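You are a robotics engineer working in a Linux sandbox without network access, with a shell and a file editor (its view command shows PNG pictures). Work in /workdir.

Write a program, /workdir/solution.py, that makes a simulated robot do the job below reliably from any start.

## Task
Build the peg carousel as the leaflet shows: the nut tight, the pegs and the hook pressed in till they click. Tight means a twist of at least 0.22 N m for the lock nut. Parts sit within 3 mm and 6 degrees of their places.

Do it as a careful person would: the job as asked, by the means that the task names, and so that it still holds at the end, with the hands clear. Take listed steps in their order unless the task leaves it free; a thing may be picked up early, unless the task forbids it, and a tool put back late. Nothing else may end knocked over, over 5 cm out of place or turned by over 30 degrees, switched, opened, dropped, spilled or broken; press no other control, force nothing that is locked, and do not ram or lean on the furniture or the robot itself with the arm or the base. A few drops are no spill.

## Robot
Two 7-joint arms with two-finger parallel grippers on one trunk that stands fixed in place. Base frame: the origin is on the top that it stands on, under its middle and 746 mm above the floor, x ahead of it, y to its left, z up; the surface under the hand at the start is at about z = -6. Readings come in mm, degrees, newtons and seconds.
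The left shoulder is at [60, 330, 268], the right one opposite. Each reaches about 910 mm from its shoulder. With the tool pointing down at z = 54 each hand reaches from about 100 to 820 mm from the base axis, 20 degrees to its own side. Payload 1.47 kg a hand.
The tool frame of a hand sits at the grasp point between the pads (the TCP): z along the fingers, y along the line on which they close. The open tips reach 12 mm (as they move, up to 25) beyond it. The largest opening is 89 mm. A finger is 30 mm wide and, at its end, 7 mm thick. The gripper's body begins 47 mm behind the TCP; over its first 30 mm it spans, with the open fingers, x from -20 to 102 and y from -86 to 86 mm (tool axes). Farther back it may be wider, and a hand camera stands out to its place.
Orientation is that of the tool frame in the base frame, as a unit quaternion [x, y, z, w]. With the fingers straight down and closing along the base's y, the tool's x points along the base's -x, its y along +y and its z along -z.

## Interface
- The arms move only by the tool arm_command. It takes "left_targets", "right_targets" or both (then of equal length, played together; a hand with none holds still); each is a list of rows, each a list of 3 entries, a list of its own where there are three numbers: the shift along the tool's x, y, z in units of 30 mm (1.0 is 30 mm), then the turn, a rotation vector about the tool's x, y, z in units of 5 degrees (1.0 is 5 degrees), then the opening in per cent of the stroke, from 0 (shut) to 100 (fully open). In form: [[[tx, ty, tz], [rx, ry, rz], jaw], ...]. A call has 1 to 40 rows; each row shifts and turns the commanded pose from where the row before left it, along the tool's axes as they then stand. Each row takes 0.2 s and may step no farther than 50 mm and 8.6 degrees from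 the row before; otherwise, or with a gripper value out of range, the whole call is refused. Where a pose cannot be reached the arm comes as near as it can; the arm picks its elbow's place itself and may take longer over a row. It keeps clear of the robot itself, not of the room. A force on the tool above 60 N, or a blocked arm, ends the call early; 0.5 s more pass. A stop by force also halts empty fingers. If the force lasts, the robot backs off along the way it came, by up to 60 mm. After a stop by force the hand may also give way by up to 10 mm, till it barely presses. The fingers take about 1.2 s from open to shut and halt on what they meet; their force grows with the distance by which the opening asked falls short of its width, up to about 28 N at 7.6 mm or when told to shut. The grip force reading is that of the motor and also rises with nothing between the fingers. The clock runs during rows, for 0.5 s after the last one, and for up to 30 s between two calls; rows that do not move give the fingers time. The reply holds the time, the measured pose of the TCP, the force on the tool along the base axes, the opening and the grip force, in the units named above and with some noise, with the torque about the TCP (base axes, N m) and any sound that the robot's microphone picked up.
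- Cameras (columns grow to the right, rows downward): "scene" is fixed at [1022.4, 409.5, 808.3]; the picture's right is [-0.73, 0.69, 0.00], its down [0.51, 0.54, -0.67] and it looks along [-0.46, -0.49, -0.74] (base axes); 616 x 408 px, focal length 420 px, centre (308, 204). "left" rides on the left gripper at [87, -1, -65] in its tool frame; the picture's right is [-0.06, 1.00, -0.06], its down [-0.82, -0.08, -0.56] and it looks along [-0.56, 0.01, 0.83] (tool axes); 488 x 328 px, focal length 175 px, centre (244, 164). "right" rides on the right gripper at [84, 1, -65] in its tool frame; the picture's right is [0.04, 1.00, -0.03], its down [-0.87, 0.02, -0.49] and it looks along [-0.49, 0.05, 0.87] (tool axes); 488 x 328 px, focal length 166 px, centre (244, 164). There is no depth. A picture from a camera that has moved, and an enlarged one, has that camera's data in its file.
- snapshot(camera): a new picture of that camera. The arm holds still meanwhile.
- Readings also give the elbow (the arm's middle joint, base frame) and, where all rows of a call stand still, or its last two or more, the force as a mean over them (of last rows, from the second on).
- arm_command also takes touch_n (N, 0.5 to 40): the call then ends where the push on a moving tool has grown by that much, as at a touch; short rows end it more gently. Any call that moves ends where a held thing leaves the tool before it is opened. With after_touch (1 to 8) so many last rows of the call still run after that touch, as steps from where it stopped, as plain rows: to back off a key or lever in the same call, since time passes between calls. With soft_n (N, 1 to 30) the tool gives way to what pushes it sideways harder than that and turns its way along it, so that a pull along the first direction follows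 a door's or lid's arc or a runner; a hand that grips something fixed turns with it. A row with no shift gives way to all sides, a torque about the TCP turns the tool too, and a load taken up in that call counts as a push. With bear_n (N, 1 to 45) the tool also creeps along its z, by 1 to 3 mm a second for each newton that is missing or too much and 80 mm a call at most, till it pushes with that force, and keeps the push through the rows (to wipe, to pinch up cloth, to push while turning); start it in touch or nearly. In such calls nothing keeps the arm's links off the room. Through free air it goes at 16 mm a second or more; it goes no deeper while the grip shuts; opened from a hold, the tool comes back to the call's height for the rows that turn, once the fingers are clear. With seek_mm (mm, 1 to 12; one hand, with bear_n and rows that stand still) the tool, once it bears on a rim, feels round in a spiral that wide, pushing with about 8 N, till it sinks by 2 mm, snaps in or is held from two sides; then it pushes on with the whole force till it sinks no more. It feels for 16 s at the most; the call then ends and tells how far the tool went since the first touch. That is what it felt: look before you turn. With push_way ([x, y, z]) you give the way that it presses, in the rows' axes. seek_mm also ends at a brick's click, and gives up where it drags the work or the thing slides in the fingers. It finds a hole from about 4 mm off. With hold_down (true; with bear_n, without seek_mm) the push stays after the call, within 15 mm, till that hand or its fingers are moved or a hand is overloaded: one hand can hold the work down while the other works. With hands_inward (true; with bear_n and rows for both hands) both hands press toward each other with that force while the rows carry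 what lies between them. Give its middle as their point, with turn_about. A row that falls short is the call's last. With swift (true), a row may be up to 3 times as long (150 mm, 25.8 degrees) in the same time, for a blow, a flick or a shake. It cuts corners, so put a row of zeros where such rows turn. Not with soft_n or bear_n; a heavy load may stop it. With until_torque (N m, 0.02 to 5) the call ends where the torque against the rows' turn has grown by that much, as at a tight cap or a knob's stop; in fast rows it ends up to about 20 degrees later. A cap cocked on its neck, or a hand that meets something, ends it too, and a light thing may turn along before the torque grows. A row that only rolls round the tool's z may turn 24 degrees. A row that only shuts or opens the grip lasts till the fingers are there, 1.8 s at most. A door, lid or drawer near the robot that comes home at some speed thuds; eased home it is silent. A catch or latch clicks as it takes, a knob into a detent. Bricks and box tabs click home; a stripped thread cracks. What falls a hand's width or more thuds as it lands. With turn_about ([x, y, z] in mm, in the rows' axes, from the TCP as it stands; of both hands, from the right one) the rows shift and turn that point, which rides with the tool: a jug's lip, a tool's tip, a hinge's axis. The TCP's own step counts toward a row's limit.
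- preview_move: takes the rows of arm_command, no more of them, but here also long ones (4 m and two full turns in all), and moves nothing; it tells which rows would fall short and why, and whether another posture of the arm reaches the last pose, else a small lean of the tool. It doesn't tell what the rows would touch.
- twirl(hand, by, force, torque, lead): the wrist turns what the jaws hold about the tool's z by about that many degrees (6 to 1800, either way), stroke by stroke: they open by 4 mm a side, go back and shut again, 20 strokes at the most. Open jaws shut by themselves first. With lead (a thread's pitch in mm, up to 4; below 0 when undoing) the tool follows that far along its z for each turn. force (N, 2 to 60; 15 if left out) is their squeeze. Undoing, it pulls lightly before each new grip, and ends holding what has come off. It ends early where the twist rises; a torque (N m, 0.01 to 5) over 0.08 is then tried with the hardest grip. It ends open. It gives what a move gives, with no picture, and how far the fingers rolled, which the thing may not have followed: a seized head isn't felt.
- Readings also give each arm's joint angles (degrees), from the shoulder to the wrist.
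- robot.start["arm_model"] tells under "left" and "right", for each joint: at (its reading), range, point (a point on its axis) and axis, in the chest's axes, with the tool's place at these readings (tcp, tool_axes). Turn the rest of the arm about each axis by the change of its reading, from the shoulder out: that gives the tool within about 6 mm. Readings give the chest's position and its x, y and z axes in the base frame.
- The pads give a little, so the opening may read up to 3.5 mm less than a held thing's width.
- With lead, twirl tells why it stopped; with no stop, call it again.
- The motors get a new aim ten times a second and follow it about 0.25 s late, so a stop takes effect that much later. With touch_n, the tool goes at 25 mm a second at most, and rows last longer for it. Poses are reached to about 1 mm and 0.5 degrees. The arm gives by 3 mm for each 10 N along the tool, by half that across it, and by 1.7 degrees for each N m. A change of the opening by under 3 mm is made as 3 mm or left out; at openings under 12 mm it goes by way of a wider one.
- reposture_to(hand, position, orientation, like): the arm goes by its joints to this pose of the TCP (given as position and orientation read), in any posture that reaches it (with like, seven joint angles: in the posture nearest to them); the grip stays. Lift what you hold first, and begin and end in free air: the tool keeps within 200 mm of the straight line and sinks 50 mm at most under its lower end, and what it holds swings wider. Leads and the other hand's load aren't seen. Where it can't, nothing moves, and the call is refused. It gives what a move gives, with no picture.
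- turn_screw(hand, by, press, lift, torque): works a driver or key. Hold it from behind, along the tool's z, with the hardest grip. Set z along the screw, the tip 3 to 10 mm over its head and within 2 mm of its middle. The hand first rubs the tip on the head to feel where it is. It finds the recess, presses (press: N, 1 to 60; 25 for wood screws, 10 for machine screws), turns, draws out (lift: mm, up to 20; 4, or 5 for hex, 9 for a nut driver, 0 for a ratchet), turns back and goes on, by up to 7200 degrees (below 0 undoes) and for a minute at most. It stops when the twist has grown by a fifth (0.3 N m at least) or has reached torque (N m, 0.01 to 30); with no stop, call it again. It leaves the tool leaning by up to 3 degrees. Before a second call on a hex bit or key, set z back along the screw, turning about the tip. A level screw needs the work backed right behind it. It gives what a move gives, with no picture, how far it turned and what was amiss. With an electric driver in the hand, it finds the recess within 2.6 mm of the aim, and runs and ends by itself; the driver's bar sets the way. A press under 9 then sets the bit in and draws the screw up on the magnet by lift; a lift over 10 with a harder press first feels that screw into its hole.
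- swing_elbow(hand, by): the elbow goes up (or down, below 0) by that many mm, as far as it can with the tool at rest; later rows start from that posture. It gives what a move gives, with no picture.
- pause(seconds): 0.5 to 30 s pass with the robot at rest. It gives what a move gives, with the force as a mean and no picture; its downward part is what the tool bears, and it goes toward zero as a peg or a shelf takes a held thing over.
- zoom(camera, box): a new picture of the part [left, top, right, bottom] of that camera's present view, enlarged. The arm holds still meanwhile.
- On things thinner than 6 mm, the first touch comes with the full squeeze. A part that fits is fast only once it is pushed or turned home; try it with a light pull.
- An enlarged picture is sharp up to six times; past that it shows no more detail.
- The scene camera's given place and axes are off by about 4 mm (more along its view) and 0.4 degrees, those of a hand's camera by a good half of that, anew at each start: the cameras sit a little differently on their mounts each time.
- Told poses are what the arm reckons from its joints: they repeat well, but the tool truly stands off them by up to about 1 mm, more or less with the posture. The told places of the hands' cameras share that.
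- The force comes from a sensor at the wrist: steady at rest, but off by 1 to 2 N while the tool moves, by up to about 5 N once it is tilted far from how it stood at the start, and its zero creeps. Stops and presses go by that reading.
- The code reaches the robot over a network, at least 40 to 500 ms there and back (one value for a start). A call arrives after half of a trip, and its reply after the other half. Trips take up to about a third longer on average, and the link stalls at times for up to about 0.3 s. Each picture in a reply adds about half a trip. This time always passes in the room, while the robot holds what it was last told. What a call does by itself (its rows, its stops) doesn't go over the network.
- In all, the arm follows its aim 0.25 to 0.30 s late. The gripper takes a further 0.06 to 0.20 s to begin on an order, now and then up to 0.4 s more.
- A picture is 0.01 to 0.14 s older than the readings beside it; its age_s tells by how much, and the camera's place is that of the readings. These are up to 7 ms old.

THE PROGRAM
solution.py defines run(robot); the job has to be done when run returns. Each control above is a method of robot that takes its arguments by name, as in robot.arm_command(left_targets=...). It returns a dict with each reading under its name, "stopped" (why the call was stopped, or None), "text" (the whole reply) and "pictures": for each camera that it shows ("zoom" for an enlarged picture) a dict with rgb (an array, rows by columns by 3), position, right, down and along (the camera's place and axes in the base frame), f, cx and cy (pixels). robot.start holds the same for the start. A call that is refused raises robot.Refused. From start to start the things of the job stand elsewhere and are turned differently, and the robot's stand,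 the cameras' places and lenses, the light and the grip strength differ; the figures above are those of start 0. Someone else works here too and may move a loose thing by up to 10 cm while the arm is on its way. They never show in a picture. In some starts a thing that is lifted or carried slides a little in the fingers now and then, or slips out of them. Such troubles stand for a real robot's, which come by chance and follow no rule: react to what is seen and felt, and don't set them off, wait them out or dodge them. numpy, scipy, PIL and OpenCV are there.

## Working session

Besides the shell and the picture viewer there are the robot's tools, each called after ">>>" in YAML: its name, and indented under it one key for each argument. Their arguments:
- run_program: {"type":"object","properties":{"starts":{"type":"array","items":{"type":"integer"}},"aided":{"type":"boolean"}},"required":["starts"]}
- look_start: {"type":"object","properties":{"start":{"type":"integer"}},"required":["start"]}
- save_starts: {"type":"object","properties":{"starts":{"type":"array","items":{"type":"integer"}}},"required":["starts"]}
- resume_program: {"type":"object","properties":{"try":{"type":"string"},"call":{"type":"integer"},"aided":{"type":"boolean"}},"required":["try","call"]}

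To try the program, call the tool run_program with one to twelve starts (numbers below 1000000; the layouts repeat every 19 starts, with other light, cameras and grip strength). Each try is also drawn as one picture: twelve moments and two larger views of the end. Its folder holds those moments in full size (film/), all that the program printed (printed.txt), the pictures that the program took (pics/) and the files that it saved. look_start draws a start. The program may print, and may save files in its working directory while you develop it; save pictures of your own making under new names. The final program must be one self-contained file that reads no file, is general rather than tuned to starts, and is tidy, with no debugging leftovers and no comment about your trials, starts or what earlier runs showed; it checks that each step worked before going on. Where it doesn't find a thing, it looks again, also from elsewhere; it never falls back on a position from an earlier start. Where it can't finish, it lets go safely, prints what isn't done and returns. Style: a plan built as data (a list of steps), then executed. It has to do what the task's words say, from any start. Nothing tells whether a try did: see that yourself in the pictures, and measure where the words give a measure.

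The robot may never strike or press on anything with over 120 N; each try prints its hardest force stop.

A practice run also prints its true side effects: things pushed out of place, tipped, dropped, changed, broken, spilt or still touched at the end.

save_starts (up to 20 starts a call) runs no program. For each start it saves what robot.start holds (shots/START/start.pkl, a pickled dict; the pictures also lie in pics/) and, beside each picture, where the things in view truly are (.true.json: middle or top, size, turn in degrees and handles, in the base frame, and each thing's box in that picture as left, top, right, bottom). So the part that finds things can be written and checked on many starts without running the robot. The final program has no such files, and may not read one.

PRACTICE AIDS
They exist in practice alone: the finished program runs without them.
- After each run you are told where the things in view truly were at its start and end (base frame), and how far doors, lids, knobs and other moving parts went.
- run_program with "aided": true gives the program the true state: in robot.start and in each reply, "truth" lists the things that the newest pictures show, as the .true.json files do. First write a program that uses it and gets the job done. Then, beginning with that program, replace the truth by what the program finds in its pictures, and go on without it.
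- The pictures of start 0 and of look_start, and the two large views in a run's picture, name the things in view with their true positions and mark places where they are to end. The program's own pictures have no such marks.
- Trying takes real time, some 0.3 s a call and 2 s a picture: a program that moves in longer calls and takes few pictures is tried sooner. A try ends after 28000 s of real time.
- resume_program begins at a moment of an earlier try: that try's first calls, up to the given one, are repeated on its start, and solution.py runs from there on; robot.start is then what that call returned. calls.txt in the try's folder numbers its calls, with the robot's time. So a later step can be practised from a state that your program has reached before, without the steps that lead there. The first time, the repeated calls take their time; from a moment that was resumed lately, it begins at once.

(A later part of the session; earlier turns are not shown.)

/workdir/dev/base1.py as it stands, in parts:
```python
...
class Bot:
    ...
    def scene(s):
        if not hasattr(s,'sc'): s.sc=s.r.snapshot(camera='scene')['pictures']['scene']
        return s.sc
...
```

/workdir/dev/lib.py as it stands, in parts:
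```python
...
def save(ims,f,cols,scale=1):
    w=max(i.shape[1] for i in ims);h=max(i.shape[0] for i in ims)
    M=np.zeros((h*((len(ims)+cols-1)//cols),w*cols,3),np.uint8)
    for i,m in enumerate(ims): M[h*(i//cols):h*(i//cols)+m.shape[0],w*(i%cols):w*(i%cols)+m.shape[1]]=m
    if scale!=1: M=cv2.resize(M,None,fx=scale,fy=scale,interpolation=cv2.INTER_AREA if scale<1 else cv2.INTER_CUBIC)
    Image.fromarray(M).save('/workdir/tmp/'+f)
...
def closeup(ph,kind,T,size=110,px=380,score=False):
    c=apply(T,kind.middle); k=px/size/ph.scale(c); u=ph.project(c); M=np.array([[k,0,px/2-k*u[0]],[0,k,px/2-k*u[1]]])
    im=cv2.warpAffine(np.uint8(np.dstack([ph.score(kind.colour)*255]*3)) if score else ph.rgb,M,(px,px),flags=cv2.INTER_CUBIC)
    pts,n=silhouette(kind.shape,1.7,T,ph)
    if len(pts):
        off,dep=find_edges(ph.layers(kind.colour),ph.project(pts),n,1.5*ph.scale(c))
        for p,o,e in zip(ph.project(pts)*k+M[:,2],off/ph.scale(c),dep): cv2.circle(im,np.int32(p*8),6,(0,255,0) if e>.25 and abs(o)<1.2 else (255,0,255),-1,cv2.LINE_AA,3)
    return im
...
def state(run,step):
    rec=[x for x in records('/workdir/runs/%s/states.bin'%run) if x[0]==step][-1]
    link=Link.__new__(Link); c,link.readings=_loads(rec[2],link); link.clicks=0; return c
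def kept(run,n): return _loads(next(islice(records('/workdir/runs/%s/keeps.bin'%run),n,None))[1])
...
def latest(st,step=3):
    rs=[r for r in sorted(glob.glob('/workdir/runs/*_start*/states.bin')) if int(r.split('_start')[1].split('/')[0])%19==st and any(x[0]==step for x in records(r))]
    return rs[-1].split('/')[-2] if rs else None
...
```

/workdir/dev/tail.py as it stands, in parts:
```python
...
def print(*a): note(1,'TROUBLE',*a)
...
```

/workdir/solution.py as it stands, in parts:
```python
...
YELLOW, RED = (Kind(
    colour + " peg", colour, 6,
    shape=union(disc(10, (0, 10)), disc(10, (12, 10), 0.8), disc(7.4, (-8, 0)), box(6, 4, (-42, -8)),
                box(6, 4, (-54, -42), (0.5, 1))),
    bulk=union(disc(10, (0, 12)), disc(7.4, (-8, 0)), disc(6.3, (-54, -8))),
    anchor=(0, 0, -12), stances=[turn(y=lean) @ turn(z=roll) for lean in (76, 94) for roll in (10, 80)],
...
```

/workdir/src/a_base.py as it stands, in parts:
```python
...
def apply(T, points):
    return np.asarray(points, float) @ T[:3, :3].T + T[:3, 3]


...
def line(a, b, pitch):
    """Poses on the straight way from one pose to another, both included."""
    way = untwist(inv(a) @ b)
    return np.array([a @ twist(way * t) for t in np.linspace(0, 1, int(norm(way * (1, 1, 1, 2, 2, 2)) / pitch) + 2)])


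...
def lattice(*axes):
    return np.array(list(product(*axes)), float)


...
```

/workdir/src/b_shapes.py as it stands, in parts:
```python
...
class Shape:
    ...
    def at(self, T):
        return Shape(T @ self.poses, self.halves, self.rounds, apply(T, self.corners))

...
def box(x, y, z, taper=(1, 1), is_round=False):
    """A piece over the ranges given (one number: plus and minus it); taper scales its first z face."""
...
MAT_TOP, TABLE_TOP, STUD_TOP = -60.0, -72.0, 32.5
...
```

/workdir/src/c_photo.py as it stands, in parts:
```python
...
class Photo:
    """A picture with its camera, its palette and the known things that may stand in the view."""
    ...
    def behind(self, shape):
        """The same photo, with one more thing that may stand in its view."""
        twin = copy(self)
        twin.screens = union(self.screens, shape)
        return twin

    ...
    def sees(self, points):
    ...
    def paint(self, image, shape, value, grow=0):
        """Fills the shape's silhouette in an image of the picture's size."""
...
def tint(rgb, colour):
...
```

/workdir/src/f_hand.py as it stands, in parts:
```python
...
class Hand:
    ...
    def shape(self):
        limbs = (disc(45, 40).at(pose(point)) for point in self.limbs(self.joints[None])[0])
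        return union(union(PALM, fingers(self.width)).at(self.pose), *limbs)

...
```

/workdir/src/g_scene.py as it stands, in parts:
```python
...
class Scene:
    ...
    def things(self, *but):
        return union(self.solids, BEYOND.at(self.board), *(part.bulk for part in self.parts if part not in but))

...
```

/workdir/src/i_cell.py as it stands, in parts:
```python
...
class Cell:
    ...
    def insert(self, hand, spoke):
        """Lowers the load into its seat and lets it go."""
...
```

```bash
cd /workdir && cat src/i_cell.py src/j_run.py; ps aux | grep -c mock; ls -la tmp/mock.txt
```

```text
# ---------------------------------------------------------------- the robot at work

# Areas of the board, as ranges of x and y: its two halves, and the nooks in which a part can hide.
HALVES = (((-30, 420), (-205, 240)), ((-460, 30), (-205, 240)))
NOOKS = (((140, 360), (-110, 30)), ((140, 360), (40, 210)), ((-150, 150), (-150, 150)))
NUT_STROKE, TIGHT = 240, 0.22


class Cell:
    """Both hands, and what they can do."""

    def __init__(self, robot):
        self.link = Link(robot)
        self.hands = [Hand(self.link, side) for side in ("left", "right")]
        self.scene = self.planner = None

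    def set_board(self, board):
        self.scene = Scene(board)
        self.planner = Planner(self.scene, self.hands)

    # ------------------------------------------------------------ moving

    def travel(self, hand, goal):
        hand.leave()
        if norm(untwist(inv(hand.pose) @ goal)) > 12:
            (first, last), joints = self.planner.route(hand, goal)
            hand.settle(first, 6)
            hand.jump(last, joints)
        hand.settle(goal, 3)

    def post(self, hand):
        """The pose, out of the other hand's way, from which a hand watches the carousel."""
        things, angles = self.scene.things(), lattice((490, 450, 410), (78, 66, 90, 102), (58, 50, 42))
        tools = np.array([hand.facing(self.scene.board[:3, 3], *some) for some in angles * (1, hand.sign, 1)])
        gaps = np.minimum(hand.postures(tools, things)[1], room(things, tools, hand.width) / 2)
        return tools[np.argmin(np.abs(angles - angles[0]) @ (0.03, 0.05, 0.1) + 8 * nearness(gaps, 8) + 99 * (gaps <= 0))]

    def make_way(self, hand):
        other = self.planner.other(hand)
        self.travel(other, self.post(other))

    def stand_clear(self):
        for hand in self.hands:
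            hand.leave()
        for hand in sorted(self.hands, key=lambda hand: -hand.sign * hand.pose[1, 3]):
            self.travel(hand, self.post(hand))

    # ------------------------------------------------------------ looking

    def find_hub(self):
        """Looks for the hub's white top, from where the hands are and then from farther out."""
        middle = np.array([550, 0, -6 - TABLE_TOP])
        for ahead, hand in product((0, 70, 70), self.hands):
            hand.settle(shift(ahead, 0.3 * ahead * hand.sign) @ hand.pose, 3)
            photo = hand.photograph(middle[None], margin=1000)
            quality, board = spot_hub(photo, middle, 380, 2, range(60, 120, 10))
            note(1, 'hub spotted', quality, board[:3, 3])
            if quality > 0.78:
                self.set_board(board)
                return self.stand_clear()
        raise Trouble("the hub is not in view")

    def calibrate(self):
        """Fits the hub's pose, and the errors of both cameras and both arms, to pictures from many sides."""
        near, sightings = self.scene.hub[:3, 3], []
        for k, hand in enumerate(self.hands):
            outward, whites = heading(near - hand.shoulder), []
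            views = [hand.facing(near, distance, outward + hand.sign * azimuth, polar)
                     for distance, azimuth, polar in ((230, 120, 55), (180, 110, 20), (230, 0, -15), (180, -110, 20))]
            for view in views + [self.post(hand)]:
                if np.isfinite(hand.effort(view, self.scene.things())[0]):
                    self.travel(hand, view)
                    photo = hand.photograph(near[None], margin=55)
                    T, white, quality = measure_hub(photo, near)
                    note(2, 'sighting', quality)
                    if quality > 0.75:
                        sightings.append((k, photo.T, inv(photo.T) @ T))
                        whites.append(white)
            if len(whites) < 3:
                raise Trouble(f"the {hand.side} camera does not show the hub clearly")
            hand.white = np.median(whites, 0)

        def unpack(x):
            return pose(x[:3]) @ turn(z=x[3]), [(pose(v[:3]), twist(v[3:])) for v in x[4:].reshape(2, 9)]

        def misfit(x):
            board, errors = unpack(x)
            left = np.array([untwist(inv(board) @ errors[k][0] @ camera @ errors[k][1] @ seen)
                             for k, camera, seen in sightings])
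            left[:, 5] = wrap(left[:, 5], 60)
            return np.r_[(left / (0.4, 0.4, 0.4, 0.5, 0.5, 0.15)).ravel(),
                         x[4:] / np.tile((0.5, 0.5, 0.5, 2, 2, 6, 0.25, 0.25, 0.25), 2)]

        first = sightings[0][1] @ sightings[0][2]
        fit = least_squares(misfit, np.r_[first[:3, 3], heading(first[:, 0]), np.zeros(18)])
        note(1, 'calibrated', fit.x, fit.fun.std())
        board, errors = unpack(fit.x)
        self.set_board(board)
        for hand, error in zip(self.hands, errors):
            hand.arm_error, hand.camera_error = error

    def look(self, hand, points, distance, count, tiles=1):
        """Photos of the points from several sides."""
        self.make_way(hand)
        hand.leave()
        hand.open(STROKE)
        photos = []
        for _ in range(count):
            self.travel(hand, self.planner.vantage(hand, points, distance, photos))
            photos.append(hand.photograph(points, tiles, 25))
        return photos

    def watch(self, points):
        """A photo of the points by each hand, from where it is."""
        return [hand.photograph(points).behind(self.planner.other(hand).shape) for hand in self.hands]

    def survey(self, *areas):
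        """Looks over areas of the board, and finds anew the loose parts in them."""
        scene, albums = self.scene, []
        for area in areas:
            low, high = np.transpose(area)
            hand, size = self.hands[int(sum(area[0]) < 0)], norm(high - low)
            floor = apply(scene.board, lattice(*np.linspace(low + 25, high - 25, 15).T, [MAT_TOP + 8]))
            albums.append(self.look(hand, floor[scene.jig.distance(floor) > 2], 130 + 0.4 * size, 4, 1 + int(size > 400)))
            if hand.wood is None:
                hand.white, hand.wood = learn_palette(scene.board, [photo.behind(scene.jig) for photo in albums[-1]])
            for photo in albums[-1]:
                photo.white, photo.wood = hand.white, hand.wood
            region = box(*area, 200).at(scene.board)
            scene.loose = [part for part in scene.loose if region.distance(part.middle) > 0]
        if scene.furniture is None:
            photos = sum(albums, [])
            scene.furniture = [find_leaflet(scene.board, photos)]
            scene.furniture += find_cloth(scene.board, [photo.behind(scene.solids) for photo in photos])
        for area, photos in zip(areas, albums):
            photos = [photo.behind(scene.things(*scene.loose)) for photo in photos]
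            note(1, 'survey', area, keep=(area, photos, scene))
            scene.loose += find_racked(scene.board, photos, scene.parts)
            for kind in (HOOK, ARM, YELLOW, RED, NUT):
                scene.loose += search(kind, scene.board, area, photos, scene.parts, scene.solids)
        note(1, 'found', [sum(part.kind is kind for part in scene.parts) for kind in KINDS])

    def check_grip(self, hand, photos):
        """Measures how the load lies in the fingers."""
        load, tool = hand.load, hand.pose
        play = 5 if load.pinch.is_round else 1
        T = self.scene.refit(Part(load.kind, tool @ load.T), photos, slack=(5, 0.6, 5, play, 15, play),
                             reaches=(9, 7, 5, 3, 2, 1.5, 1), pivot=tool @ pose((load.T @ load.pinch.frame)[:3, 3]))
        if T is None:
            raise Trouble(f"the {load.kind.name} does not lie in the fingers as it was taken")
        load.T = inv(tool) @ T

    # ------------------------------------------------------------ handling

    def choose(self, kind):
        """A part of this kind that can be taken up, or else one that lies in the way."""
        scene = self.scene
        for areas in (HALVES, *zip(NOOKS)):
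            if not any(part.kind is kind for part in scene.loose):
                self.survey(*areas)
        wanted = [part for part in scene.loose if part.kind is kind]
        if not wanted:
            raise Trouble(f"no {kind.name} is to be seen")
        part = self.planner.easiest(wanted) or self.planner.in_the_way(wanted)
        if part:
            return part
        scene.loose = [part for part in scene.loose if part.kind is not kind]
        raise Trouble(f"the fingers cannot get at the {kind.name}")

    def follow(self, part, photos, **options):
        """Updates a loose part's pose and tells how it has changed."""
        T = self.scene.refit(part, photos, **options)
        if T is None:
            self.survey(HALVES[int(apply(inv(self.scene.board), part.middle)[0] < 0)])
            raise Trouble(f"the {part.kind.name} is no longer where it was seen")
        change, part.T = T @ inv(part.T), T
        return change

    def take(self, part, seat):
        """Picks a loose part up, and returns the hand that holds it."""
        if not part.racked:
            self.follow(part, self.look(self.planner.by_side(part)[0], part.skin[::4], 210, 2))
        reach = self.planner.pick(part, seat)
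        if reach is None:
            raise Trouble(f"the fingers cannot get at the {part.kind.name}")
        hand, middle = reach.hand, part.middle
        note(1, 'take', part.kind.name, apply(inv(self.scene.board), middle), hand.side, 'cost', reach.cost, 'w', reach.load.pinch.width, reach.opening, 'tilt', arccos(-reach.way[-1][2, 2]), len(reach.way), len(reach.exit), truth=part)
        self.make_way(hand)
        self.travel(hand, reach.way[0])
        hand.open(reach.opening)
        change = self.follow(part, [hand.photograph(part.skin)], slack=(4, 4, 0.05, 0.05, 0.05, 6), pivot=pose(middle),
                             shape=part.kind.top if part.racked else None)
        if norm(part.middle - middle) > 5:
            raise Trouble(f"the {part.kind.name} has been moved")
        hand.enter(change @ reach.way)
        hand.grasp(part, reach.load.pinch)
        self.scene.loose.remove(part)
        hand.exit = list(change @ reach.exit)
        hand.leave()
        return hand

    def hand_over(self, giver, seat):
        """Passes the load to the other hand, which takes it so that it can seat it."""
        load, meeting = giver.load, self.planner.meeting(giver, giver.load, seat)
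        if meeting is None:
            raise Trouble(f"the {load.kind.name} has to be taken anew")
        place, reach = meeting
        taker, planned = reach.hand, Part(load.kind, place @ load.T)
        note(1, 'handover', apply(inv(self.scene.board), place[:3, 3]), place[:3, 2], reach.way[0][:3, 2], reach.cost)
        self.travel(giver, place)
        taker.open(reach.opening)
        self.travel(taker, reach.way[0])
        self.check_grip(giver, self.watch(planned.skin))
        part = Part(load.kind, giver.pose @ load.T)
        way = part.T @ inv(planned.T) @ reach.way
        if room(giver.shape, way, reach.opening).min() < 0:
            raise Trouble(f"the {load.kind.name} has slid too far to be passed on")
        taker.enter(way)
        taker.grasp(part, reach.load.pinch)
        giver.open(load.pinch.width + OPENINGS[0])
        taker.exit, giver.exit = [], [giver.pose @ shift(z=-STANDOFF)]
        giver.leave()
        return taker

    def put_down(self, hand):
        """Lays the load on a free spot of the mat."""
        hand.leave()
        self.make_way(hand)
        load, tool = hand.load, self.planner.resting(hand, hand.load)
        self.travel(hand, shift(z=60) @ tool)
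        hand.exit = [hand.pose]
        hand.move(shift(z=-1) @ tool, touch_n=3)
        self.scene.loose.append(Part(load.kind, hand.pose @ load.T))
        hand.open(load.pinch.width + OPENINGS[0])
        hand.leave()

    def insert(self, hand, spoke):
        """Lowers the load into its seat and lets it go."""
        scene, load, kind = self.scene, hand.load, hand.load.kind
        place = self.planner.seating(hand, load, scene.seat(kind, spoke))
        if place is None:
            raise Trouble(f"the {kind.name} cannot be seated as it is held")
        spin, clicks = inv(scene.seat(kind, spoke)) @ place, self.link.clicks

        def above(height):
            return shift(z=height) @ scene.seat(kind, spoke) @ spin @ inv(load.T)

        def height():
            return (hand.pose @ load.T - scene.seat(kind, spoke))[2, 3]

        self.make_way(hand)
        self.travel(hand, above(kind.entry + 18))
        held = Part(kind, hand.pose @ load.T)
        points = np.r_[held.skin, apply(place, kind.skin), apply(scene.hub, lattice((-25, 25), (-25, 25), [0]))]
        photos = self.watch(points)
        self.check_grip(hand, photos)
        scene.inspect([photo.behind(load.bulk.at(hand.pose)) for photo in photos])
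        hand.settle(above(kind.entry + 3), 0.35, touch_n=4)
        hand.exit = [above(max(kind.entry, 15) + HOVER)]
        hand.move(above(-0.5), touch_n=4)
        note(1, 'lowered', height(), (hand.pose @ load.T - scene.seat(kind, spoke))[:2, 3], hand.reading('contact_force'))
        if height() > 2:
            seek = {"seek_mm": 4} if height() > kind.entry / 2 else {}
            hand.play(np.zeros((5, 6)), bear_n=9, push_way=(-hand.pose[2, :3]).tolist(), **seek)
            note(1, 'sought', height(), (hand.pose @ load.T - scene.seat(kind, spoke))[:2, 3])
        if height() > 4:
            raise Trouble(f"the {kind.name} does not go into its seat")
        hand.open(load.pinch.width + RELEASE)
        hand.leave()
        part, photos = Part(kind, scene.seat(kind, spoke) @ spin, clicked=self.link.clicks > clicks), self.watch(points)
        T = scene.refit(part, photos, slack=(2, 2, 4, 3, 3, 4), shape=kind.top)
        if T is None or abs(T[2, 3] - part.T[2, 3]) > 4:
            self.survey(NOOKS[-1])
            raise Trouble(f"the {kind.name} does not sit in its seat")
        scene.built[kind, spoke] = part
        scene.inspect(photos)

    # ------------------------------------------------------------ the steps of the job

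    def place(self, kind, spoke=0):
        """Fetches a part and sets it into its seat."""
        part, seat = self.choose(kind), self.scene.seat(kind, spoke)
        if part.kind is not kind:
            self.put_down(self.take(part, None))
            raise Trouble(f"a {part.kind.name} lay in the way")
        hand = self.take(part, seat)
        if self.planner.seating(hand, hand.load, seat) is None:
            hand = self.hand_over(hand, seat)
        self.insert(hand, spoke)

    def tighten(self):
        """One hand keeps the carousel from turning while the other screws the nut down and twists it tight."""
        scene, nut = self.scene, self.scene.built[NUT, 0]
        hand, middle, astride = self.planner.screwing()
        helper = self.planner.other(hand)
        note(1, 'screwing', hand.side, arccos(-astride[2, 2]), apply(inv(scene.board), astride[:3, 3]))
        self.make_way(hand)
        self.travel(hand, shift(z=HOVER) @ middle @ turn(z=-NUT_STROKE / 2))
        self.travel(helper, astride @ shift(z=-STANDOFF))
        helper.open(38)
        helper.enter([helper.pose, astride])
        helper.open(26.5)
        hand.exit, met = [hand.pose], False
        left = (nut.T[2, 3] - scene.hub[2, 3] - NUT_HOME) / LEAD * 360
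        while not met and left > -900:
            start = middle @ turn(z=-NUT_STROKE / 2)
            hand.open(46)
            hand.roll(-NUT_STROKE / 2 - untwist(inv(middle) @ hand.pose)[5], 24)
            hand.settle(start, 1, touch_n=5)
            zero = hand.reading("torque")[2]
            hand.open(0)
            if abs(hand.width - 35) > 3:
                raise Trouble("the fingers do not hold the nut by its knob")
            met = hand.roll(NUT_STROKE, 24 if left > 2 * NUT_STROKE else 6, bear_n=3, until_torque=0.12)
            left -= NUT_STROKE
            middle[2, 3] = hand.pose[2, 3]
            note(1, 'stroke', left, middle[2, 3] - scene.hub[2, 3] - 5 - tip(36), helper.reading('contact_force'))
        tight = hand.wrench(1.45 * TIGHT, zero) > 1.15 * TIGHT
        hand.open(46)
        helper.open(38)
        hand.exit = [shift(z=HOVER) @ hand.pose]
        self.stand_clear()
        photos = self.watch(apply(scene.hub, lattice((-120, 120), (-120, 120), [0])))
        nut.T = scene.hub @ shift(z=NUT_HOME + 1)
        scene.inspect(photos)
        T = scene.refit(nut, photos, slack=(1, 1, 6, 0.1, 0.1, 0.1))
        if T is not None:
            nut.T = T
        if not tight or nut.T[2, 3] - scene.hub[2, 3] > NUT_HOME + 2:
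            raise Trouble("the nut is not down and tight")

    def press(self, kind, spoke=0):
        """Presses a part in with the fingertips till it clicks. Outer pegs would tip the carousel: it is held down."""
        scene, part = self.scene, self.scene.built[kind, spoke]
        if part.clicked:
            return
        stands = self.planner.pressing(part, [scene.built[YELLOW, (spoke + k) % 6] for k in (2, 3, 4) if kind is RED])
        if len(stands) == 1:
            self.make_way(stands[0][0])
        else:
            self.stand_clear()
        planned = [rest.T for _, rest, _ in stands]
        for hand, _, tool in stands:
            self.travel(hand, shift(z=HOVER + 45 * (kind is HOOK)) @ tool)
            hand.open(22 * (kind is HOOK))
        scene.inspect(self.watch(np.concatenate([arm.skin for arm in scene.arms.values()])))
        clicks = self.link.clicks
        for (hand, rest, tool), before in zip(stands, planned):
            tool = pose(rest.T[:3, 3] - before[:3, 3]) @ tool
            hand.enter([hand.pose, shift(z=2) @ tool])
            hand.open(0)
            hand.move(shift(z=-4) @ tool, touch_n=3)
            if rest is not part:
                hand.play(np.zeros((3, 6)), bear_n=14, hold_down=True, push_way=(hand.plumb @ tool[:3, :3]).tolist())
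        for force in (16, 28, 40):
            hand.move(pose(45 * hand.plumb) @ hand.pose, touch_n=force)
            note(1, 'pressed', force, (hand.pose - tool)[:3, 3], [h.reading('contact_force') for h in self.hands])
            part.clicked = self.link.clicks > clicks
            if part.clicked:
                break
        hand.open(22 * (kind is HOOK))
        for hand, _, _ in reversed(stands):
            hand.leave()
        if not part.clicked:
            raise Trouble(f"the {kind.name} did not click")

    def recover(self):
        """After a trouble: both hands back to free air, and empty."""
        for hand in sorted(self.hands, key=lambda hand: hand.load is not None):
            hand.leave()
        for hand in self.hands:
            if hand.load:
                self.put_down(hand)


# ---------------------------------------------------------------- the plan

Step = namedtuple("Step", "name action arguments", defaults=[()])
SPOKES = (3, 4, 2, 5, 1, 0)
ATTEMPTS = 6


def each_spoke(name, action, kind):
    return [Step(f"{name} {kind.name} {count}", action, (kind, spoke)) for count, spoke in enumerate(SPOKES, 1)]


PLAN = [
    Step("find the hub", Cell.find_hub),
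    Step("measure the hub", Cell.calibrate),
    Step("find the parts", Cell.survey, HALVES),
    *each_spoke("set in", Cell.place, ARM),
    Step("set the lock nut on", Cell.place, (NUT,)),
    Step("tighten the lock nut", Cell.tighten),
    *each_spoke("set in", Cell.place, YELLOW),
    *each_spoke("press in", Cell.press, YELLOW),
    *each_spoke("set in", Cell.place, RED),
    *each_spoke("press in", Cell.press, RED),
    Step("set the hook on", Cell.place, (HOOK,)),
    Step("press the hook in", Cell.press, (HOOK,)),
    Step("take the hands away", Cell.stand_clear),
]


def attempt(cell, step):
    """Tries a step till it works; tells whether it did."""
    for _ in range(ATTEMPTS):
        try:
            cell.recover()
            step.action(cell, *step.arguments)
            return True
        except Trouble as trouble:
            print(f"{step.name}: {trouble}")
    return False


def run(robot):
    cell = Cell(robot)
    for index, step in enumerate(PLAN):
        if not attempt(cell, step):
            print("Not done:", ", ".join(step.name for step in PLAN[index:]))
            return
2
-rw-r--r-- 1 agent agent 51 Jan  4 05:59 tmp/mock.txt
```

```bash
cd /workdir && cat tmp/mock.txt; ps aux | grep mock | head; cat dev/lib.py; cat dev/mock.py; cat dev/tail.py; cat tmp/k.py
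```

```text
015_start0 45s 458 arm 4: arm has to be taken anew
agent     5477  0.0  0.0   4320  2668 ?        S    06:00   0:00 grep mock
import glob,pickle,sys,time,os
for _f in sorted(glob.glob('/workdir/src/*.py')): exec(compile(open(_f).read(),_f,'exec'))
from PIL import Image
VERBOSE=0
def note(level,*a):
    if level<=VERBOSE: print(*[np.round(x,2) if isinstance(x,(float,np.floating,np.ndarray)) else x for x in a])
np.set_printoptions(suppress=True,linewidth=170,precision=2)
DATA={int(f.split('start')[1].split('/')[0]):f for f in sorted(glob.glob('/workdir/runs/01[234]_*/data.pkl'))}
def save(ims,f,cols,scale=1):
    w=max(i.shape[1] for i in ims);h=max(i.shape[0] for i in ims)
    M=np.zeros((h*((len(ims)+cols-1)//cols),w*cols,3),np.uint8)
    for i,m in enumerate(ims): M[h*(i//cols):h*(i//cols)+m.shape[0],w*(i%cols):w*(i%cols)+m.shape[1]]=m
    if scale!=1: M=cv2.resize(M,None,fx=scale,fy=scale,interpolation=cv2.INTER_AREA if scale<1 else cv2.INTER_CUBIC)
    Image.fromarray(M).save('/workdir/tmp/'+f)
def draw(im,ph,shape,col=(0,255,0),k=1):
    for c in ph.project(shape.corners): cv2.polylines(im,[np.int32(cv2.convexHull(np.float32((c+.5)*k-.5))*8)],True,col,1,cv2.LINE_AA,3)
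    return im
def stitch(tiles,fix=np.eye(4),base=np.zeros(3),**kw):
    p=tiles[0]; t=[q['rgb'] for q in tiles]
    rgb=np.vstack([np.hstack(t[:2]),np.hstack(t[2:])]) if len(t)==4 else t[0]
    return Photo(rgb,p['f'],(p['cx'],p['cy']),pose(base)@camera_pose(p)@fix,**kw)
def load(st):
    d=pickle.load(open(DATA[st],'rb')); x,W=pickle.load(open('/workdir/tmp/cal.pkl','rb'))[st]
    B=pose(x[:3])@turn(z=x[3]); P={'left':[],'right':[],'cal':[]}
    for o in d['out']:
        if o[0] in('survey','cal'):
            h=int(o[1]=='right'); scr=union(JIG.at(B),union(PALM[:3],fingers(STROKE)).at(o[2]))
            P[o[1] if o[0]=='survey' else 'cal'].append(stitch(o[3],twist(x[4+6*h:10+6*h]),x[16+3*h:19+3*h],white=W[h],screens=scr))
        if o[0]=='scene': P['scene']=stitch(o[3])
    for h in('left','right'):
        def seen(pts):
            pts=apply(B,pts); return np.concatenate([sample(ph.rgb,[ph.project(pts)])[0][ph.sees(pts)] for ph in P[h]])
        m=np.median(seen([(x,y,MAT_TOP) for x in range(-300,301,10) for y in range(-120,121,20)]),0)
        for q in P[h]: q.white=np.float32(q.white[1]*m/m[1]*[1.045,1,0.95])
        w=np.percentile(tint(np.log(seen([(x,y,TABLE_TOP) for x in range(-380,381,10) for y in (-175,-155)])/q.white+.05),'yellow'),70)
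        for q in P[h]: q.wood=w
    return B,P,d
def ortho(ph,T,x0,x1,y0,y1,s,grid=0,img=None):
    X,Y=np.meshgrid(np.arange(x0,x1,1/s),np.arange(y1,y0,-1/s))
    im=sample(ph.rgb if img is None else img,ph.project(apply(T,np.stack([X,Y,0*X],-1)))); ov=im.copy()
    if grid:
        for v in range(int(np.ceil(x0/grid))*grid,int(x1),grid): u=int(round((v-x0)*s)); cv2.line(ov,(u,0),(u,len(X)),(0,255,0),1); cv2.putText(im,str(v),(u+1,12),0,.35,(255,0,255),1)
        for v in range(int(np.ceil(y0/grid))*grid,int(y1),grid): u=int(round((y1-v)*s)); cv2.line(ov,(0,u),(X.shape[1],u),(0,255,0),1); cv2.putText(im,str(v),(1,u-2),0,.35,(255,0,255),1)
    return cv2.addWeighted(im,.75,ov,.25,0)
def closeup(ph,kind,T,size=110,px=380,score=False):
    c=apply(T,kind.middle); k=px/size/ph.scale(c); u=ph.project(c); M=np.array([[k,0,px/2-k*u[0]],[0,k,px/2-k*u[1]]])
    im=cv2.warpAffine(np.uint8(np.dstack([ph.score(kind.colour)*255]*3)) if score else ph.rgb,M,(px,px),flags=cv2.INTER_CUBIC)
    pts,n=silhouette(kind.shape,1.7,T,ph)
    if len(pts):
        off,dep=find_edges(ph.layers(kind.colour),ph.project(pts),n,1.5*ph.scale(c))
        for p,o,e in zip(ph.project(pts)*k+M[:,2],off/ph.scale(c),dep): cv2.circle(im,np.int32(p*8),6,(0,255,0) if e>.25 and abs(o)<1.2 else (255,0,255),-1,cv2.LINE_AA,3)
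    return im
_t=open('/workdir/dev/tail.py').read(); import io,zlib; _G=globals()
exec(_t[_t.index('class _P'):_t.index('def note')])
def note(level,*a,**k):
    if level<=VERBOSE: print(*[np.round(x,2) if isinstance(x,(float,np.floating,np.ndarray)) else x for x in a])
def records(f):
    with open(f,'rb') as h:
        while True:
            try: yield pickle.load(h)
            except EOFError: return
def state(run,step):
    rec=[x for x in records('/workdir/runs/%s/states.bin'%run) if x[0]==step][-1]
    link=Link.__new__(Link); c,link.readings=_loads(rec[2],link); link.clicks=0; return c
def kept(run,n): return _loads(next(islice(records('/workdir/runs/%s/keeps.bin'%run),n,None))[1])
def put(c,h,T):
    Q,ok=h.chain.solve(T); assert ok[0]
    c.link.readings.update({h.side+'_position':T[:3,3],h.side+'_orientation':Rotation.from_matrix(T[:3,:3]).as_quat(),h.side+'_joint angles':np.degrees(Q[0])})
def failed(name):
    link=Link.__new__(Link); c,link.readings=_loads(open('/workdir/tmp/fail%s.bin'%name,'rb').read(),link); link.clicks=0; return c
def latest(st,step=3):
    rs=[r for r in sorted(glob.glob('/workdir/runs/*_start*/states.bin')) if int(r.split('_start')[1].split('/')[0])%19==st and any(x[0]==step for x in records(r))]
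    return rs[-1].split('/')[-2] if rs else None
def refurnish(c,run): c.scene.furniture=[Shape(*x) for x in pickle.load(open('/workdir/tmp/fur%d.pkl'%(int(run.split('start')[1])%19),'rb'))]
"""kinematic mock: perception always agrees, no contacts"""
import lib
from lib import *
class Mock:
    class Refused(Exception): pass
    def __init__(s,c): s.c=c; s.n=0; c.link.robot=s
    def out(s,**k): s.n+=1; return dict(s.c.link.readings,**{'stopped':None,'heard':None,**k})
    def hand(s,side): return s.c.hands[side=='right']
    def set(s,h,T,Q=None):
        if Q is None:
            Q,ok=h.chain.solve(T); Q=Q[0]
        s.c.link.readings.update({h.side+'_position':T[:3,3],h.side+'_orientation':Rotation.from_matrix(T[:3,:3]).as_quat(),h.side+'_joint angles':np.degrees(Q)})
    def arm_command(s,left_targets=None,right_targets=None,**k):
        h=s.c.hands[left_targets is None]; T=read_pose(s.c.link.readings,h.side); rows=left_targets or right_targets
        assert len(rows)<=40
        for t,r,j in rows: T=T@twist(np.r_[np.array(t)*30,np.array(r)*5]); assert 0<=j<=100
        s.set(h,T); w=h.side+'_gripper_width'
        if j>0: s.c.link.readings[w]=j*.888
        elif not h.load: s.c.link.readings[w]=getattr(h,'want',0)
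        return s.out(heard='snap' if k.get('touch_n',0)>20 else None)
    def reposture_to(s,hand,position,orientation,like):
        s.set(s.hand(hand),pose(position,Rotation.from_quat(orientation).as_matrix()),np.radians(like)); return s.out()
    def pause(s,**k): return s.out()
_g=Hand.grasp
def grasp(self,part,pinch,*a): self.want=pinch.width; _g(self,part,pinch,*a); self.want=0
Hand.grasp=grasp
Hand.photograph=lambda self,*a,**k: self.view(self.pose)
Scene.refit=lambda self,part,*a,**k: part.T
Scene.inspect=lambda *a: None
Cell.survey=lambda *a: None
def tighten(self): self.planner.screwing(); self.scene.built[NUT,0].T=self.scene.hub@shift(z=NUT_HOME); self.stand_clear()
PLAN[:]=[Step(p.name,tighten) if p.action is Cell.tighten else p for p in PLAN]
def latest(st,step=3):
    rs=[r for r in sorted(glob.glob('/workdir/runs/*_start*/states.bin')) if int(r.split('_start')[1].split('/')[0])%19==st and any(x[0]==step for x in records(r))]
    return rs[-1].split('/')[-2] if rs else None
if __name__=='__main__':
  for a in sys.argv[1:] or map(str,range(19)):
    run=a if '_' in a else latest(int(a))
    if not run: continue
    c=state(run,3); run<'019' and refurnish(c,run); m=Mock(c); out=[]; t0=time.time(); lib.print=lambda t: out.append(t.replace('set in ','').replace('the ','').replace(' peg',''))
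    if os.environ.get('V'): lib.VERBOSE=1; lib.print=print
    for step in PLAN[3:]:
        b=lib._dumps((c,c.link.readings),False)
        try: ok=attempt(c,step)
        except KeyError: continue
        if not ok:
            kind=step.arguments[0] if step.arguments else None; c0=lib._loads(b,c.link)[0]
            out.append('FAIL '+str([apply(inv(c.scene.board),q.middle).round().tolist() for q in c0.scene.loose if q.kind is kind])); open('/workdir/tmp/fail%s_%d.bin'%(a,PLAN.index(step)),'wb').write(b)
    print(run,'%.0fs'%(time.time()-t0),m.n,' | '.join(dict.fromkeys(out)),flush=True)


# ---- development harness
import pickle, io, time, base64, zlib, traceback, builtins
_G=globals(); _S=dict(calls=0,t0=time.time(),cell=None,keeps=[],truth={},n=0)
_log=open('log.txt','w')
def _fmt(x):
    if isinstance(x,(float,np.floating)): return '%.2f'%x
    if isinstance(x,np.ndarray): return '['+' '.join('%.2f'%v if abs(v)<10 else '%.1f'%v for v in x.ravel())+']'
    return str(x)
class _P(pickle.Pickler):
    def persistent_id(s,o):
        if isinstance(o,Kind): return ('kind',KINDS.index(o))
        if isinstance(o,type) and _G.get(o.__name__) is o and o.__name__ not in ('Rotation','partial','product','islice'): return ('class',o.__name__)
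        if isinstance(o,Link): return ('link',0)
        if isinstance(o,np.ndarray) and o.dtype==np.uint8 and o.ndim==3:
            if not s.pictures: return ('zeros',o.shape)
            return ('jpg',cv2.imencode('.jpg',o,[cv2.IMWRITE_JPEG_QUALITY,97,cv2.IMWRITE_JPEG_SAMPLING_FACTOR,cv2.IMWRITE_JPEG_SAMPLING_FACTOR_444])[1].tobytes())
        if isinstance(o,dict) and o and set(o)<={'blue','red','white','yellow'}: return ('empty',0)
class _U(pickle.Unpickler):
    def persistent_load(s,p):
        k,v=p
        return KINDS[v] if k=='kind' else _G[v] if k=='class' else s.link if k=='link' else np.zeros(v,np.uint8) if k=='zeros' else {} if k=='empty' else cv2.imdecode(np.frombuffer(v,np.uint8),1)
def _dumps(o,pictures=True):
    b=io.BytesIO(); p=_P(b); p.pictures=pictures; p.dump(o); return zlib.compress(b.getvalue(),1)
def _loads(b,link=None):
    u=_U(io.BytesIO(zlib.decompress(b))); u.link=link; return u.load()
def note(level,*a,keep=None,truth=None):
    if keep is not None:
        with open('keeps.bin','ab') as f: pickle.dump((a[0],_dumps(keep)),f)
        a+=('#%d'%_S['n'],); _S['n']+=1
    if truth is not None and _S['truth'] and truth.kind in (ARM,YELLOW,RED):
        c=apply(truth.T,(50,0,-3.5) if truth.kind is ARM else (0,0,-21))
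        a+=('truth',min((np.array(t['centre'])-c for t in _S['truth']),key=norm))
    text=' '.join(map(_fmt,a))
    _log.write('%4d %4d %s%s\n'%(time.time()-_S['t0'],_S['calls'],'  '*level,text)); _log.flush()
    if level==0: builtins.print(text[:150])
def print(*a): note(1,'TROUBLE',*a)
_call=Link.call
def _logged(self,name,**k):
    _S['calls']+=1
    r=_call(self,name,**k)
    if r.get('truth') and name=='zoom': _S['truth']=r['truth']
    if name!='zoom':
        h=k.get('hand') or ('left' if 'left_targets' in k else 'right')
        note(3,name[:6],h[0],len(k.get(h+'_targets',[])),{a:b for a,b in k.items() if a in('touch_n','bear_n','seek_mm','until_torque')} or '',np.array(r[h+'_position']),'F',np.array(r[h+'_contact_force']),'Tz',r[h+'_torque'][2],'w',r[h+'_gripper_width'],'J',np.int32(r[h+'_joint angles']).tolist(),(r['stopped'] or '')[:110],{a:b for a,b in r.items() if not a.startswith(('left','right','chest','stopped')) and a not in('text','pictures','truth','time')} or '')
    return r
Link.call=_logged
_attempt=attempt
def attempt(cell,step):
    i=PLAN.index(step)
    if i<_S.get('first',0): return True
    with open('states.bin','ab') as f: pickle.dump((i,_S['calls'],_dumps((cell,{k:v for k,v in cell.link.readings.items() if k!='pictures'}),False)),f)
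    if i>=STOP: return True
    note(1,'==== STEP',i,step.name,'t',cell.link.readings['time'])
    try: ok=_attempt(cell,step)
    except Exception: ok=False; note(1,traceback.format_exc()); builtins.print(i,traceback.format_exc()[-150:])
    if not ok: note(0,'FAILED',i)
    return ok or (i>10 and not STRICT)
_run=run; _Cell=Cell
def run(robot):
    if RESUME:
        _S['first'],_S['calls'],b=pickle.loads(base64.b64decode(RESUME))
        cell=_loads(b,Link(robot))[0]
        Cell.__init__=lambda self,robot: self.__dict__.update(cell.__dict__)
    try: _run(robot)
    except Exception: note(1,traceback.format_exc()); builtins.print(traceback.format_exc()[-700:])
    builtins.print('end',int(time.time()-_S['t0']),'s',_S['calls'],'calls')
import sys; sys.path.insert(0,'/workdir/dev')
from lib import *
SZ=float(os.environ.get('SZ',130)); ims=[]; run=None
for a in sys.argv[1:]:
    if '_' in a: run=a; continue
    kind,T0,T,photos=kept(run,int(a))
    for ph in photos: ims.append(closeup(ph,kind,T0 if os.environ.get('T0') else T,SZ,330))
save(ims,'a.png',min(4,len(ims)))
```

```bash
cd /workdir && export OMP_NUM_THREADS=1 OPENBLAS_NUM_THREADS=1 && cat > tmp/y1.py <<'E'
import sys; sys.path.insert(0,'/workdir/dev')
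from lib import *
ims=[]
for n in (85,159,166,170):
    kind,T0,T,photos=kept('017_start10',n)
    for ph in photos:
        ims+=[closeup(ph,kind,T0,110,250),closeup(ph,kind,T0,110,250,True)]
        print(n,kind.name,ph.wood,ph.white)
save(ims,'a.png',4)
E
python tmp/y1.py
```

```text
85 yellow peg 0.24720165 [224.15 214.5  206.29]
85 yellow peg 0.19444798 [240.39 254.   252.68]
159 yellow peg 0.24720165 [224.15 214.5  206.29]
159 yellow peg 0.19444798 [240.39 254.   252.68]
166 yellow peg 0.24720165 [224.15 214.5  206.29]
166 yellow peg 0.19444798 [240.39 254.   252.68]
170 yellow peg 0.24720165 [224.15 214.5  206.29]
170 yellow peg 0.19444798 [240.39 254.   252.68]
```

View /workdir/tmp/a.png

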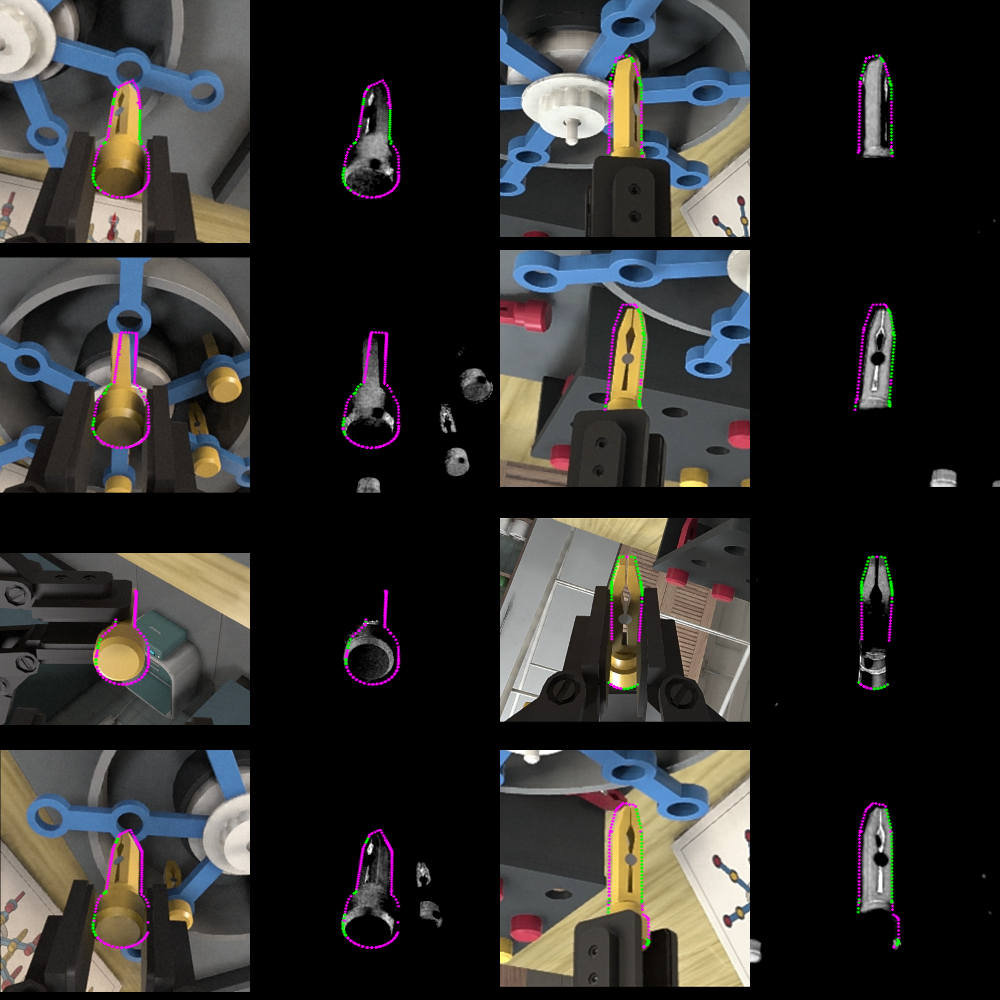

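```bash
cd /workdir && export OMP_NUM_THREADS=1 OPENBLAS_NUM_THREADS=1 && ls runs | tr '\n' ' ' && cat > tmp/y2.py <<'E'
import sys; sys.path.insert(0,'/workdir/dev')
from lib import *
ims=[]; D={}
for st in range(19):
    run=latest(st)
    if not run: continue
    c=state(run,3); sc=c.scene; B=sc.board
    area,photos,_=kept(run,0)
    im=np.zeros((250,250,3),np.uint8)
    for v in (0,.5,1): 
        cv2.line(im,(int(25+v*200),0),(int(25+v*200),250),(60,60,60)); cv2.line(im,(0,int(225-v*150)),(250,int(225-v*150)),(60,60,60))
    def plot(cols,col):
        L=np.log(cols/photos[0].white+.05)
        for u,v in zip(L[:,0]-L[:,1],L[:,1]-L[:,2]): cv2.circle(im,(int(25+u*200),int(225-v*150)),0,col,-1)
    wood=np.concatenate([p.at(p.rgb,apply(B,lattice(range(-380,381,5),(-175,-165,-155),[TABLE_TOP]))) for p in photos])
    plot(wood,(0,200,255))
    for kind,col in ((YELLOW,(255,255,0)),(RED,(255,0,0))):
        cols=[]
        for q in sc.loose:
            if q.kind is kind:
                for p in photos:
                    m=p.paint(np.zeros(p.rgb.shape[:2],np.uint8),kind.shape[:1].at(q.T),255)
                    if p.behind(sc.things(q)).sees(apply(q.T,lattice((-7,7),(-7,7),(2,10)))).all():
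                        m=cv2.erode(m,np.ones((5,5))); cols.append(cv2.GaussianBlur(p.rgb,(0,0),.7)[m>0][::3])
        if cols: plot(np.concatenate(cols),col)
    cv2.putText(im,run,(100,12),0,.4,(255,255,255)); ims.append(im)
save(ims,'a.png',5)
E
python tmp/y2.py; cat tmp/mock.txt
```

```text
002_start1 003_start0 005_start0 006_start0 007_start0 008_start0 009_start0 010_start0 011_start0 012_start0 012_start1 013_start11 013_start12 013_start13 013_start14 013_start18 013_start2 013_start3 013_start4 013_start5 013_start6 013_start7 013_start9 014_start0 015_start0 015_start1 015_start11 015_start14 015_start17 015_start6 016_start1 017_start10 017_start12 017_start13 017_start15 017_start16 017_start2 017_start3 017_start4 017_start5 017_start7 017_start8 017_start9 018_start2 015_start0 45s 458 arm 4: arm has to be taken anew
```

View /workdir/tmp/a.png

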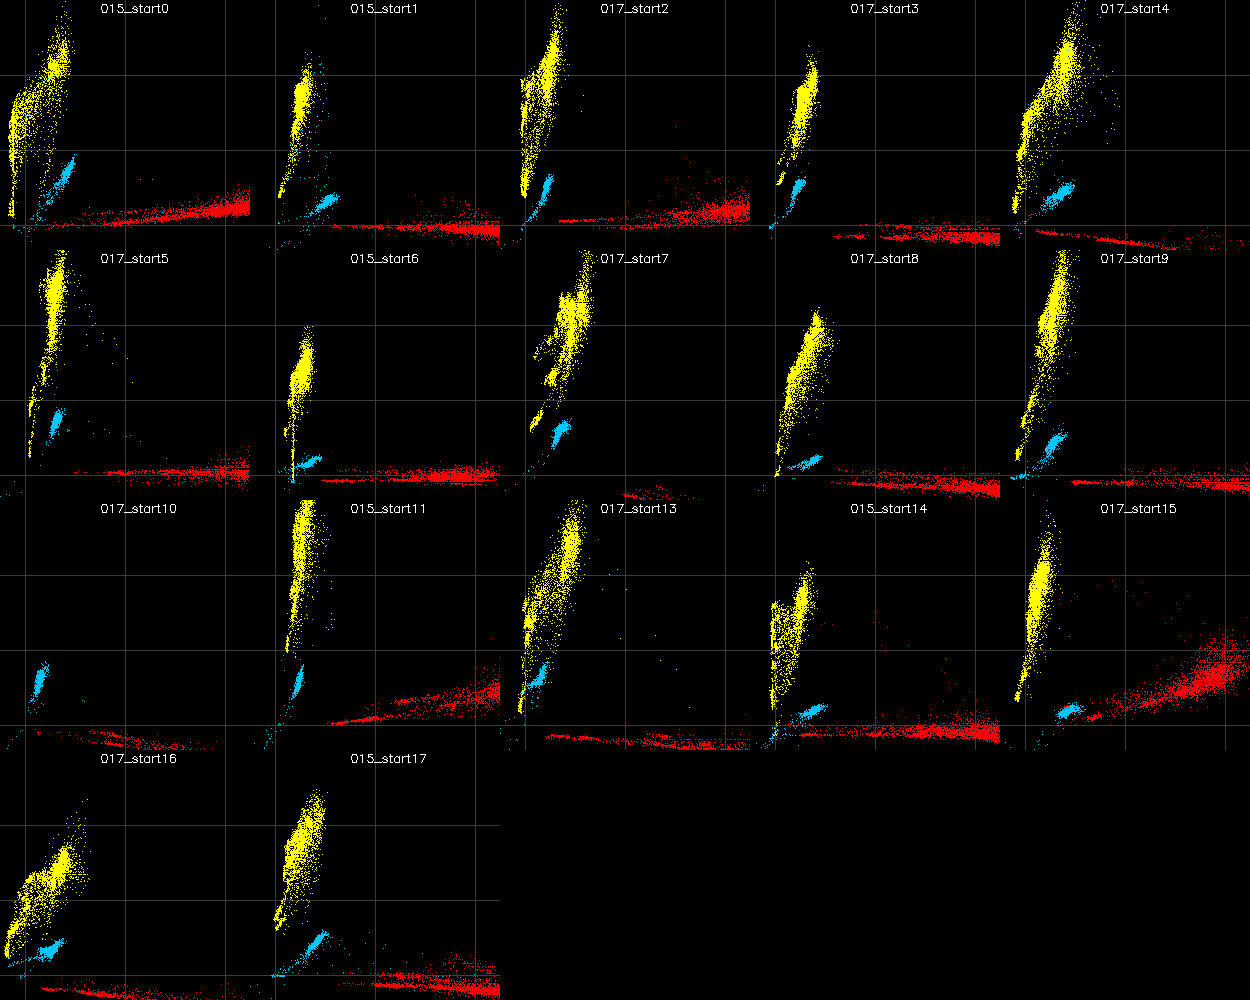

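```bash
cd /workdir && export OMP_NUM_THREADS=1 OPENBLAS_NUM_THREADS=1 && cat > tmp/y3.py <<'E'
import sys; sys.path.insert(0,'/workdir/dev')
from lib import *
def chroma(rgb): return -np.diff(np.log(rgb+.05),axis=-1)
run=sys.argv[1]; B=state(run,3).scene.board; W={}
for k in (0,1):
    _,photos,_=kept(run,k)
    wood=np.concatenate([p.at(p.rgb,apply(B,lattice(range(-380,381,10),(-175,-155),[TABLE_TOP]))) for p in photos])
    W[float(photos[0].white[0])]=np.median(chroma(wood/photos[0].white),0)
print(W)
old=Photo.layers
def variant(mask):
  def layers(self,colour):
    if colour!='yellow': return old(self,colour)
    rgb=cv2.GaussianBlur(self.rgb/self.white,(0,0),.7); w=W[float(self.white[0])]
    c=chroma(rgb); d=norm(c-np.clip(c@w/(w@w),0,1.25)[...,None]*w,axis=-1)
    unlike=np.float32(np.clip((d-.05)/.12,0,1))
    if mask: self.paint(unlike,box(322,128,(MAT_TOP-1,MAT_TOP)).at(B),1)
    sure=np.clip((c[...,1]-np.abs(c[...,0])-.08)/.35,0,1)
    return np.float32(np.dstack([np.minimum(sure,unlike),tint(rgb,colour)]))
  return layers
ims=[]
for n in map(int,sys.argv[2:]):
    kind,T0,T,photos=kept(run,n)
    for ph in photos:
        Photo.layers=old; ims+=[closeup(ph,kind,T0,150,200)]
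        for f in (variant(0),variant(1)):
            Photo.layers=f; ims+=[closeup(ph,kind,T0,150,200,True)]
save(ims,'a.png',6)
E
python tmp/y3.py 017_start10 85 159 166 170; cat tmp/mock.txt
```

```text
{224.15249633789062: array([0.08, 0.31], dtype=float32), 240.38943481445312: array([0.13, 0.31], dtype=float32)}
015_start0 45s 458 arm 4: arm has to be taken anew
```

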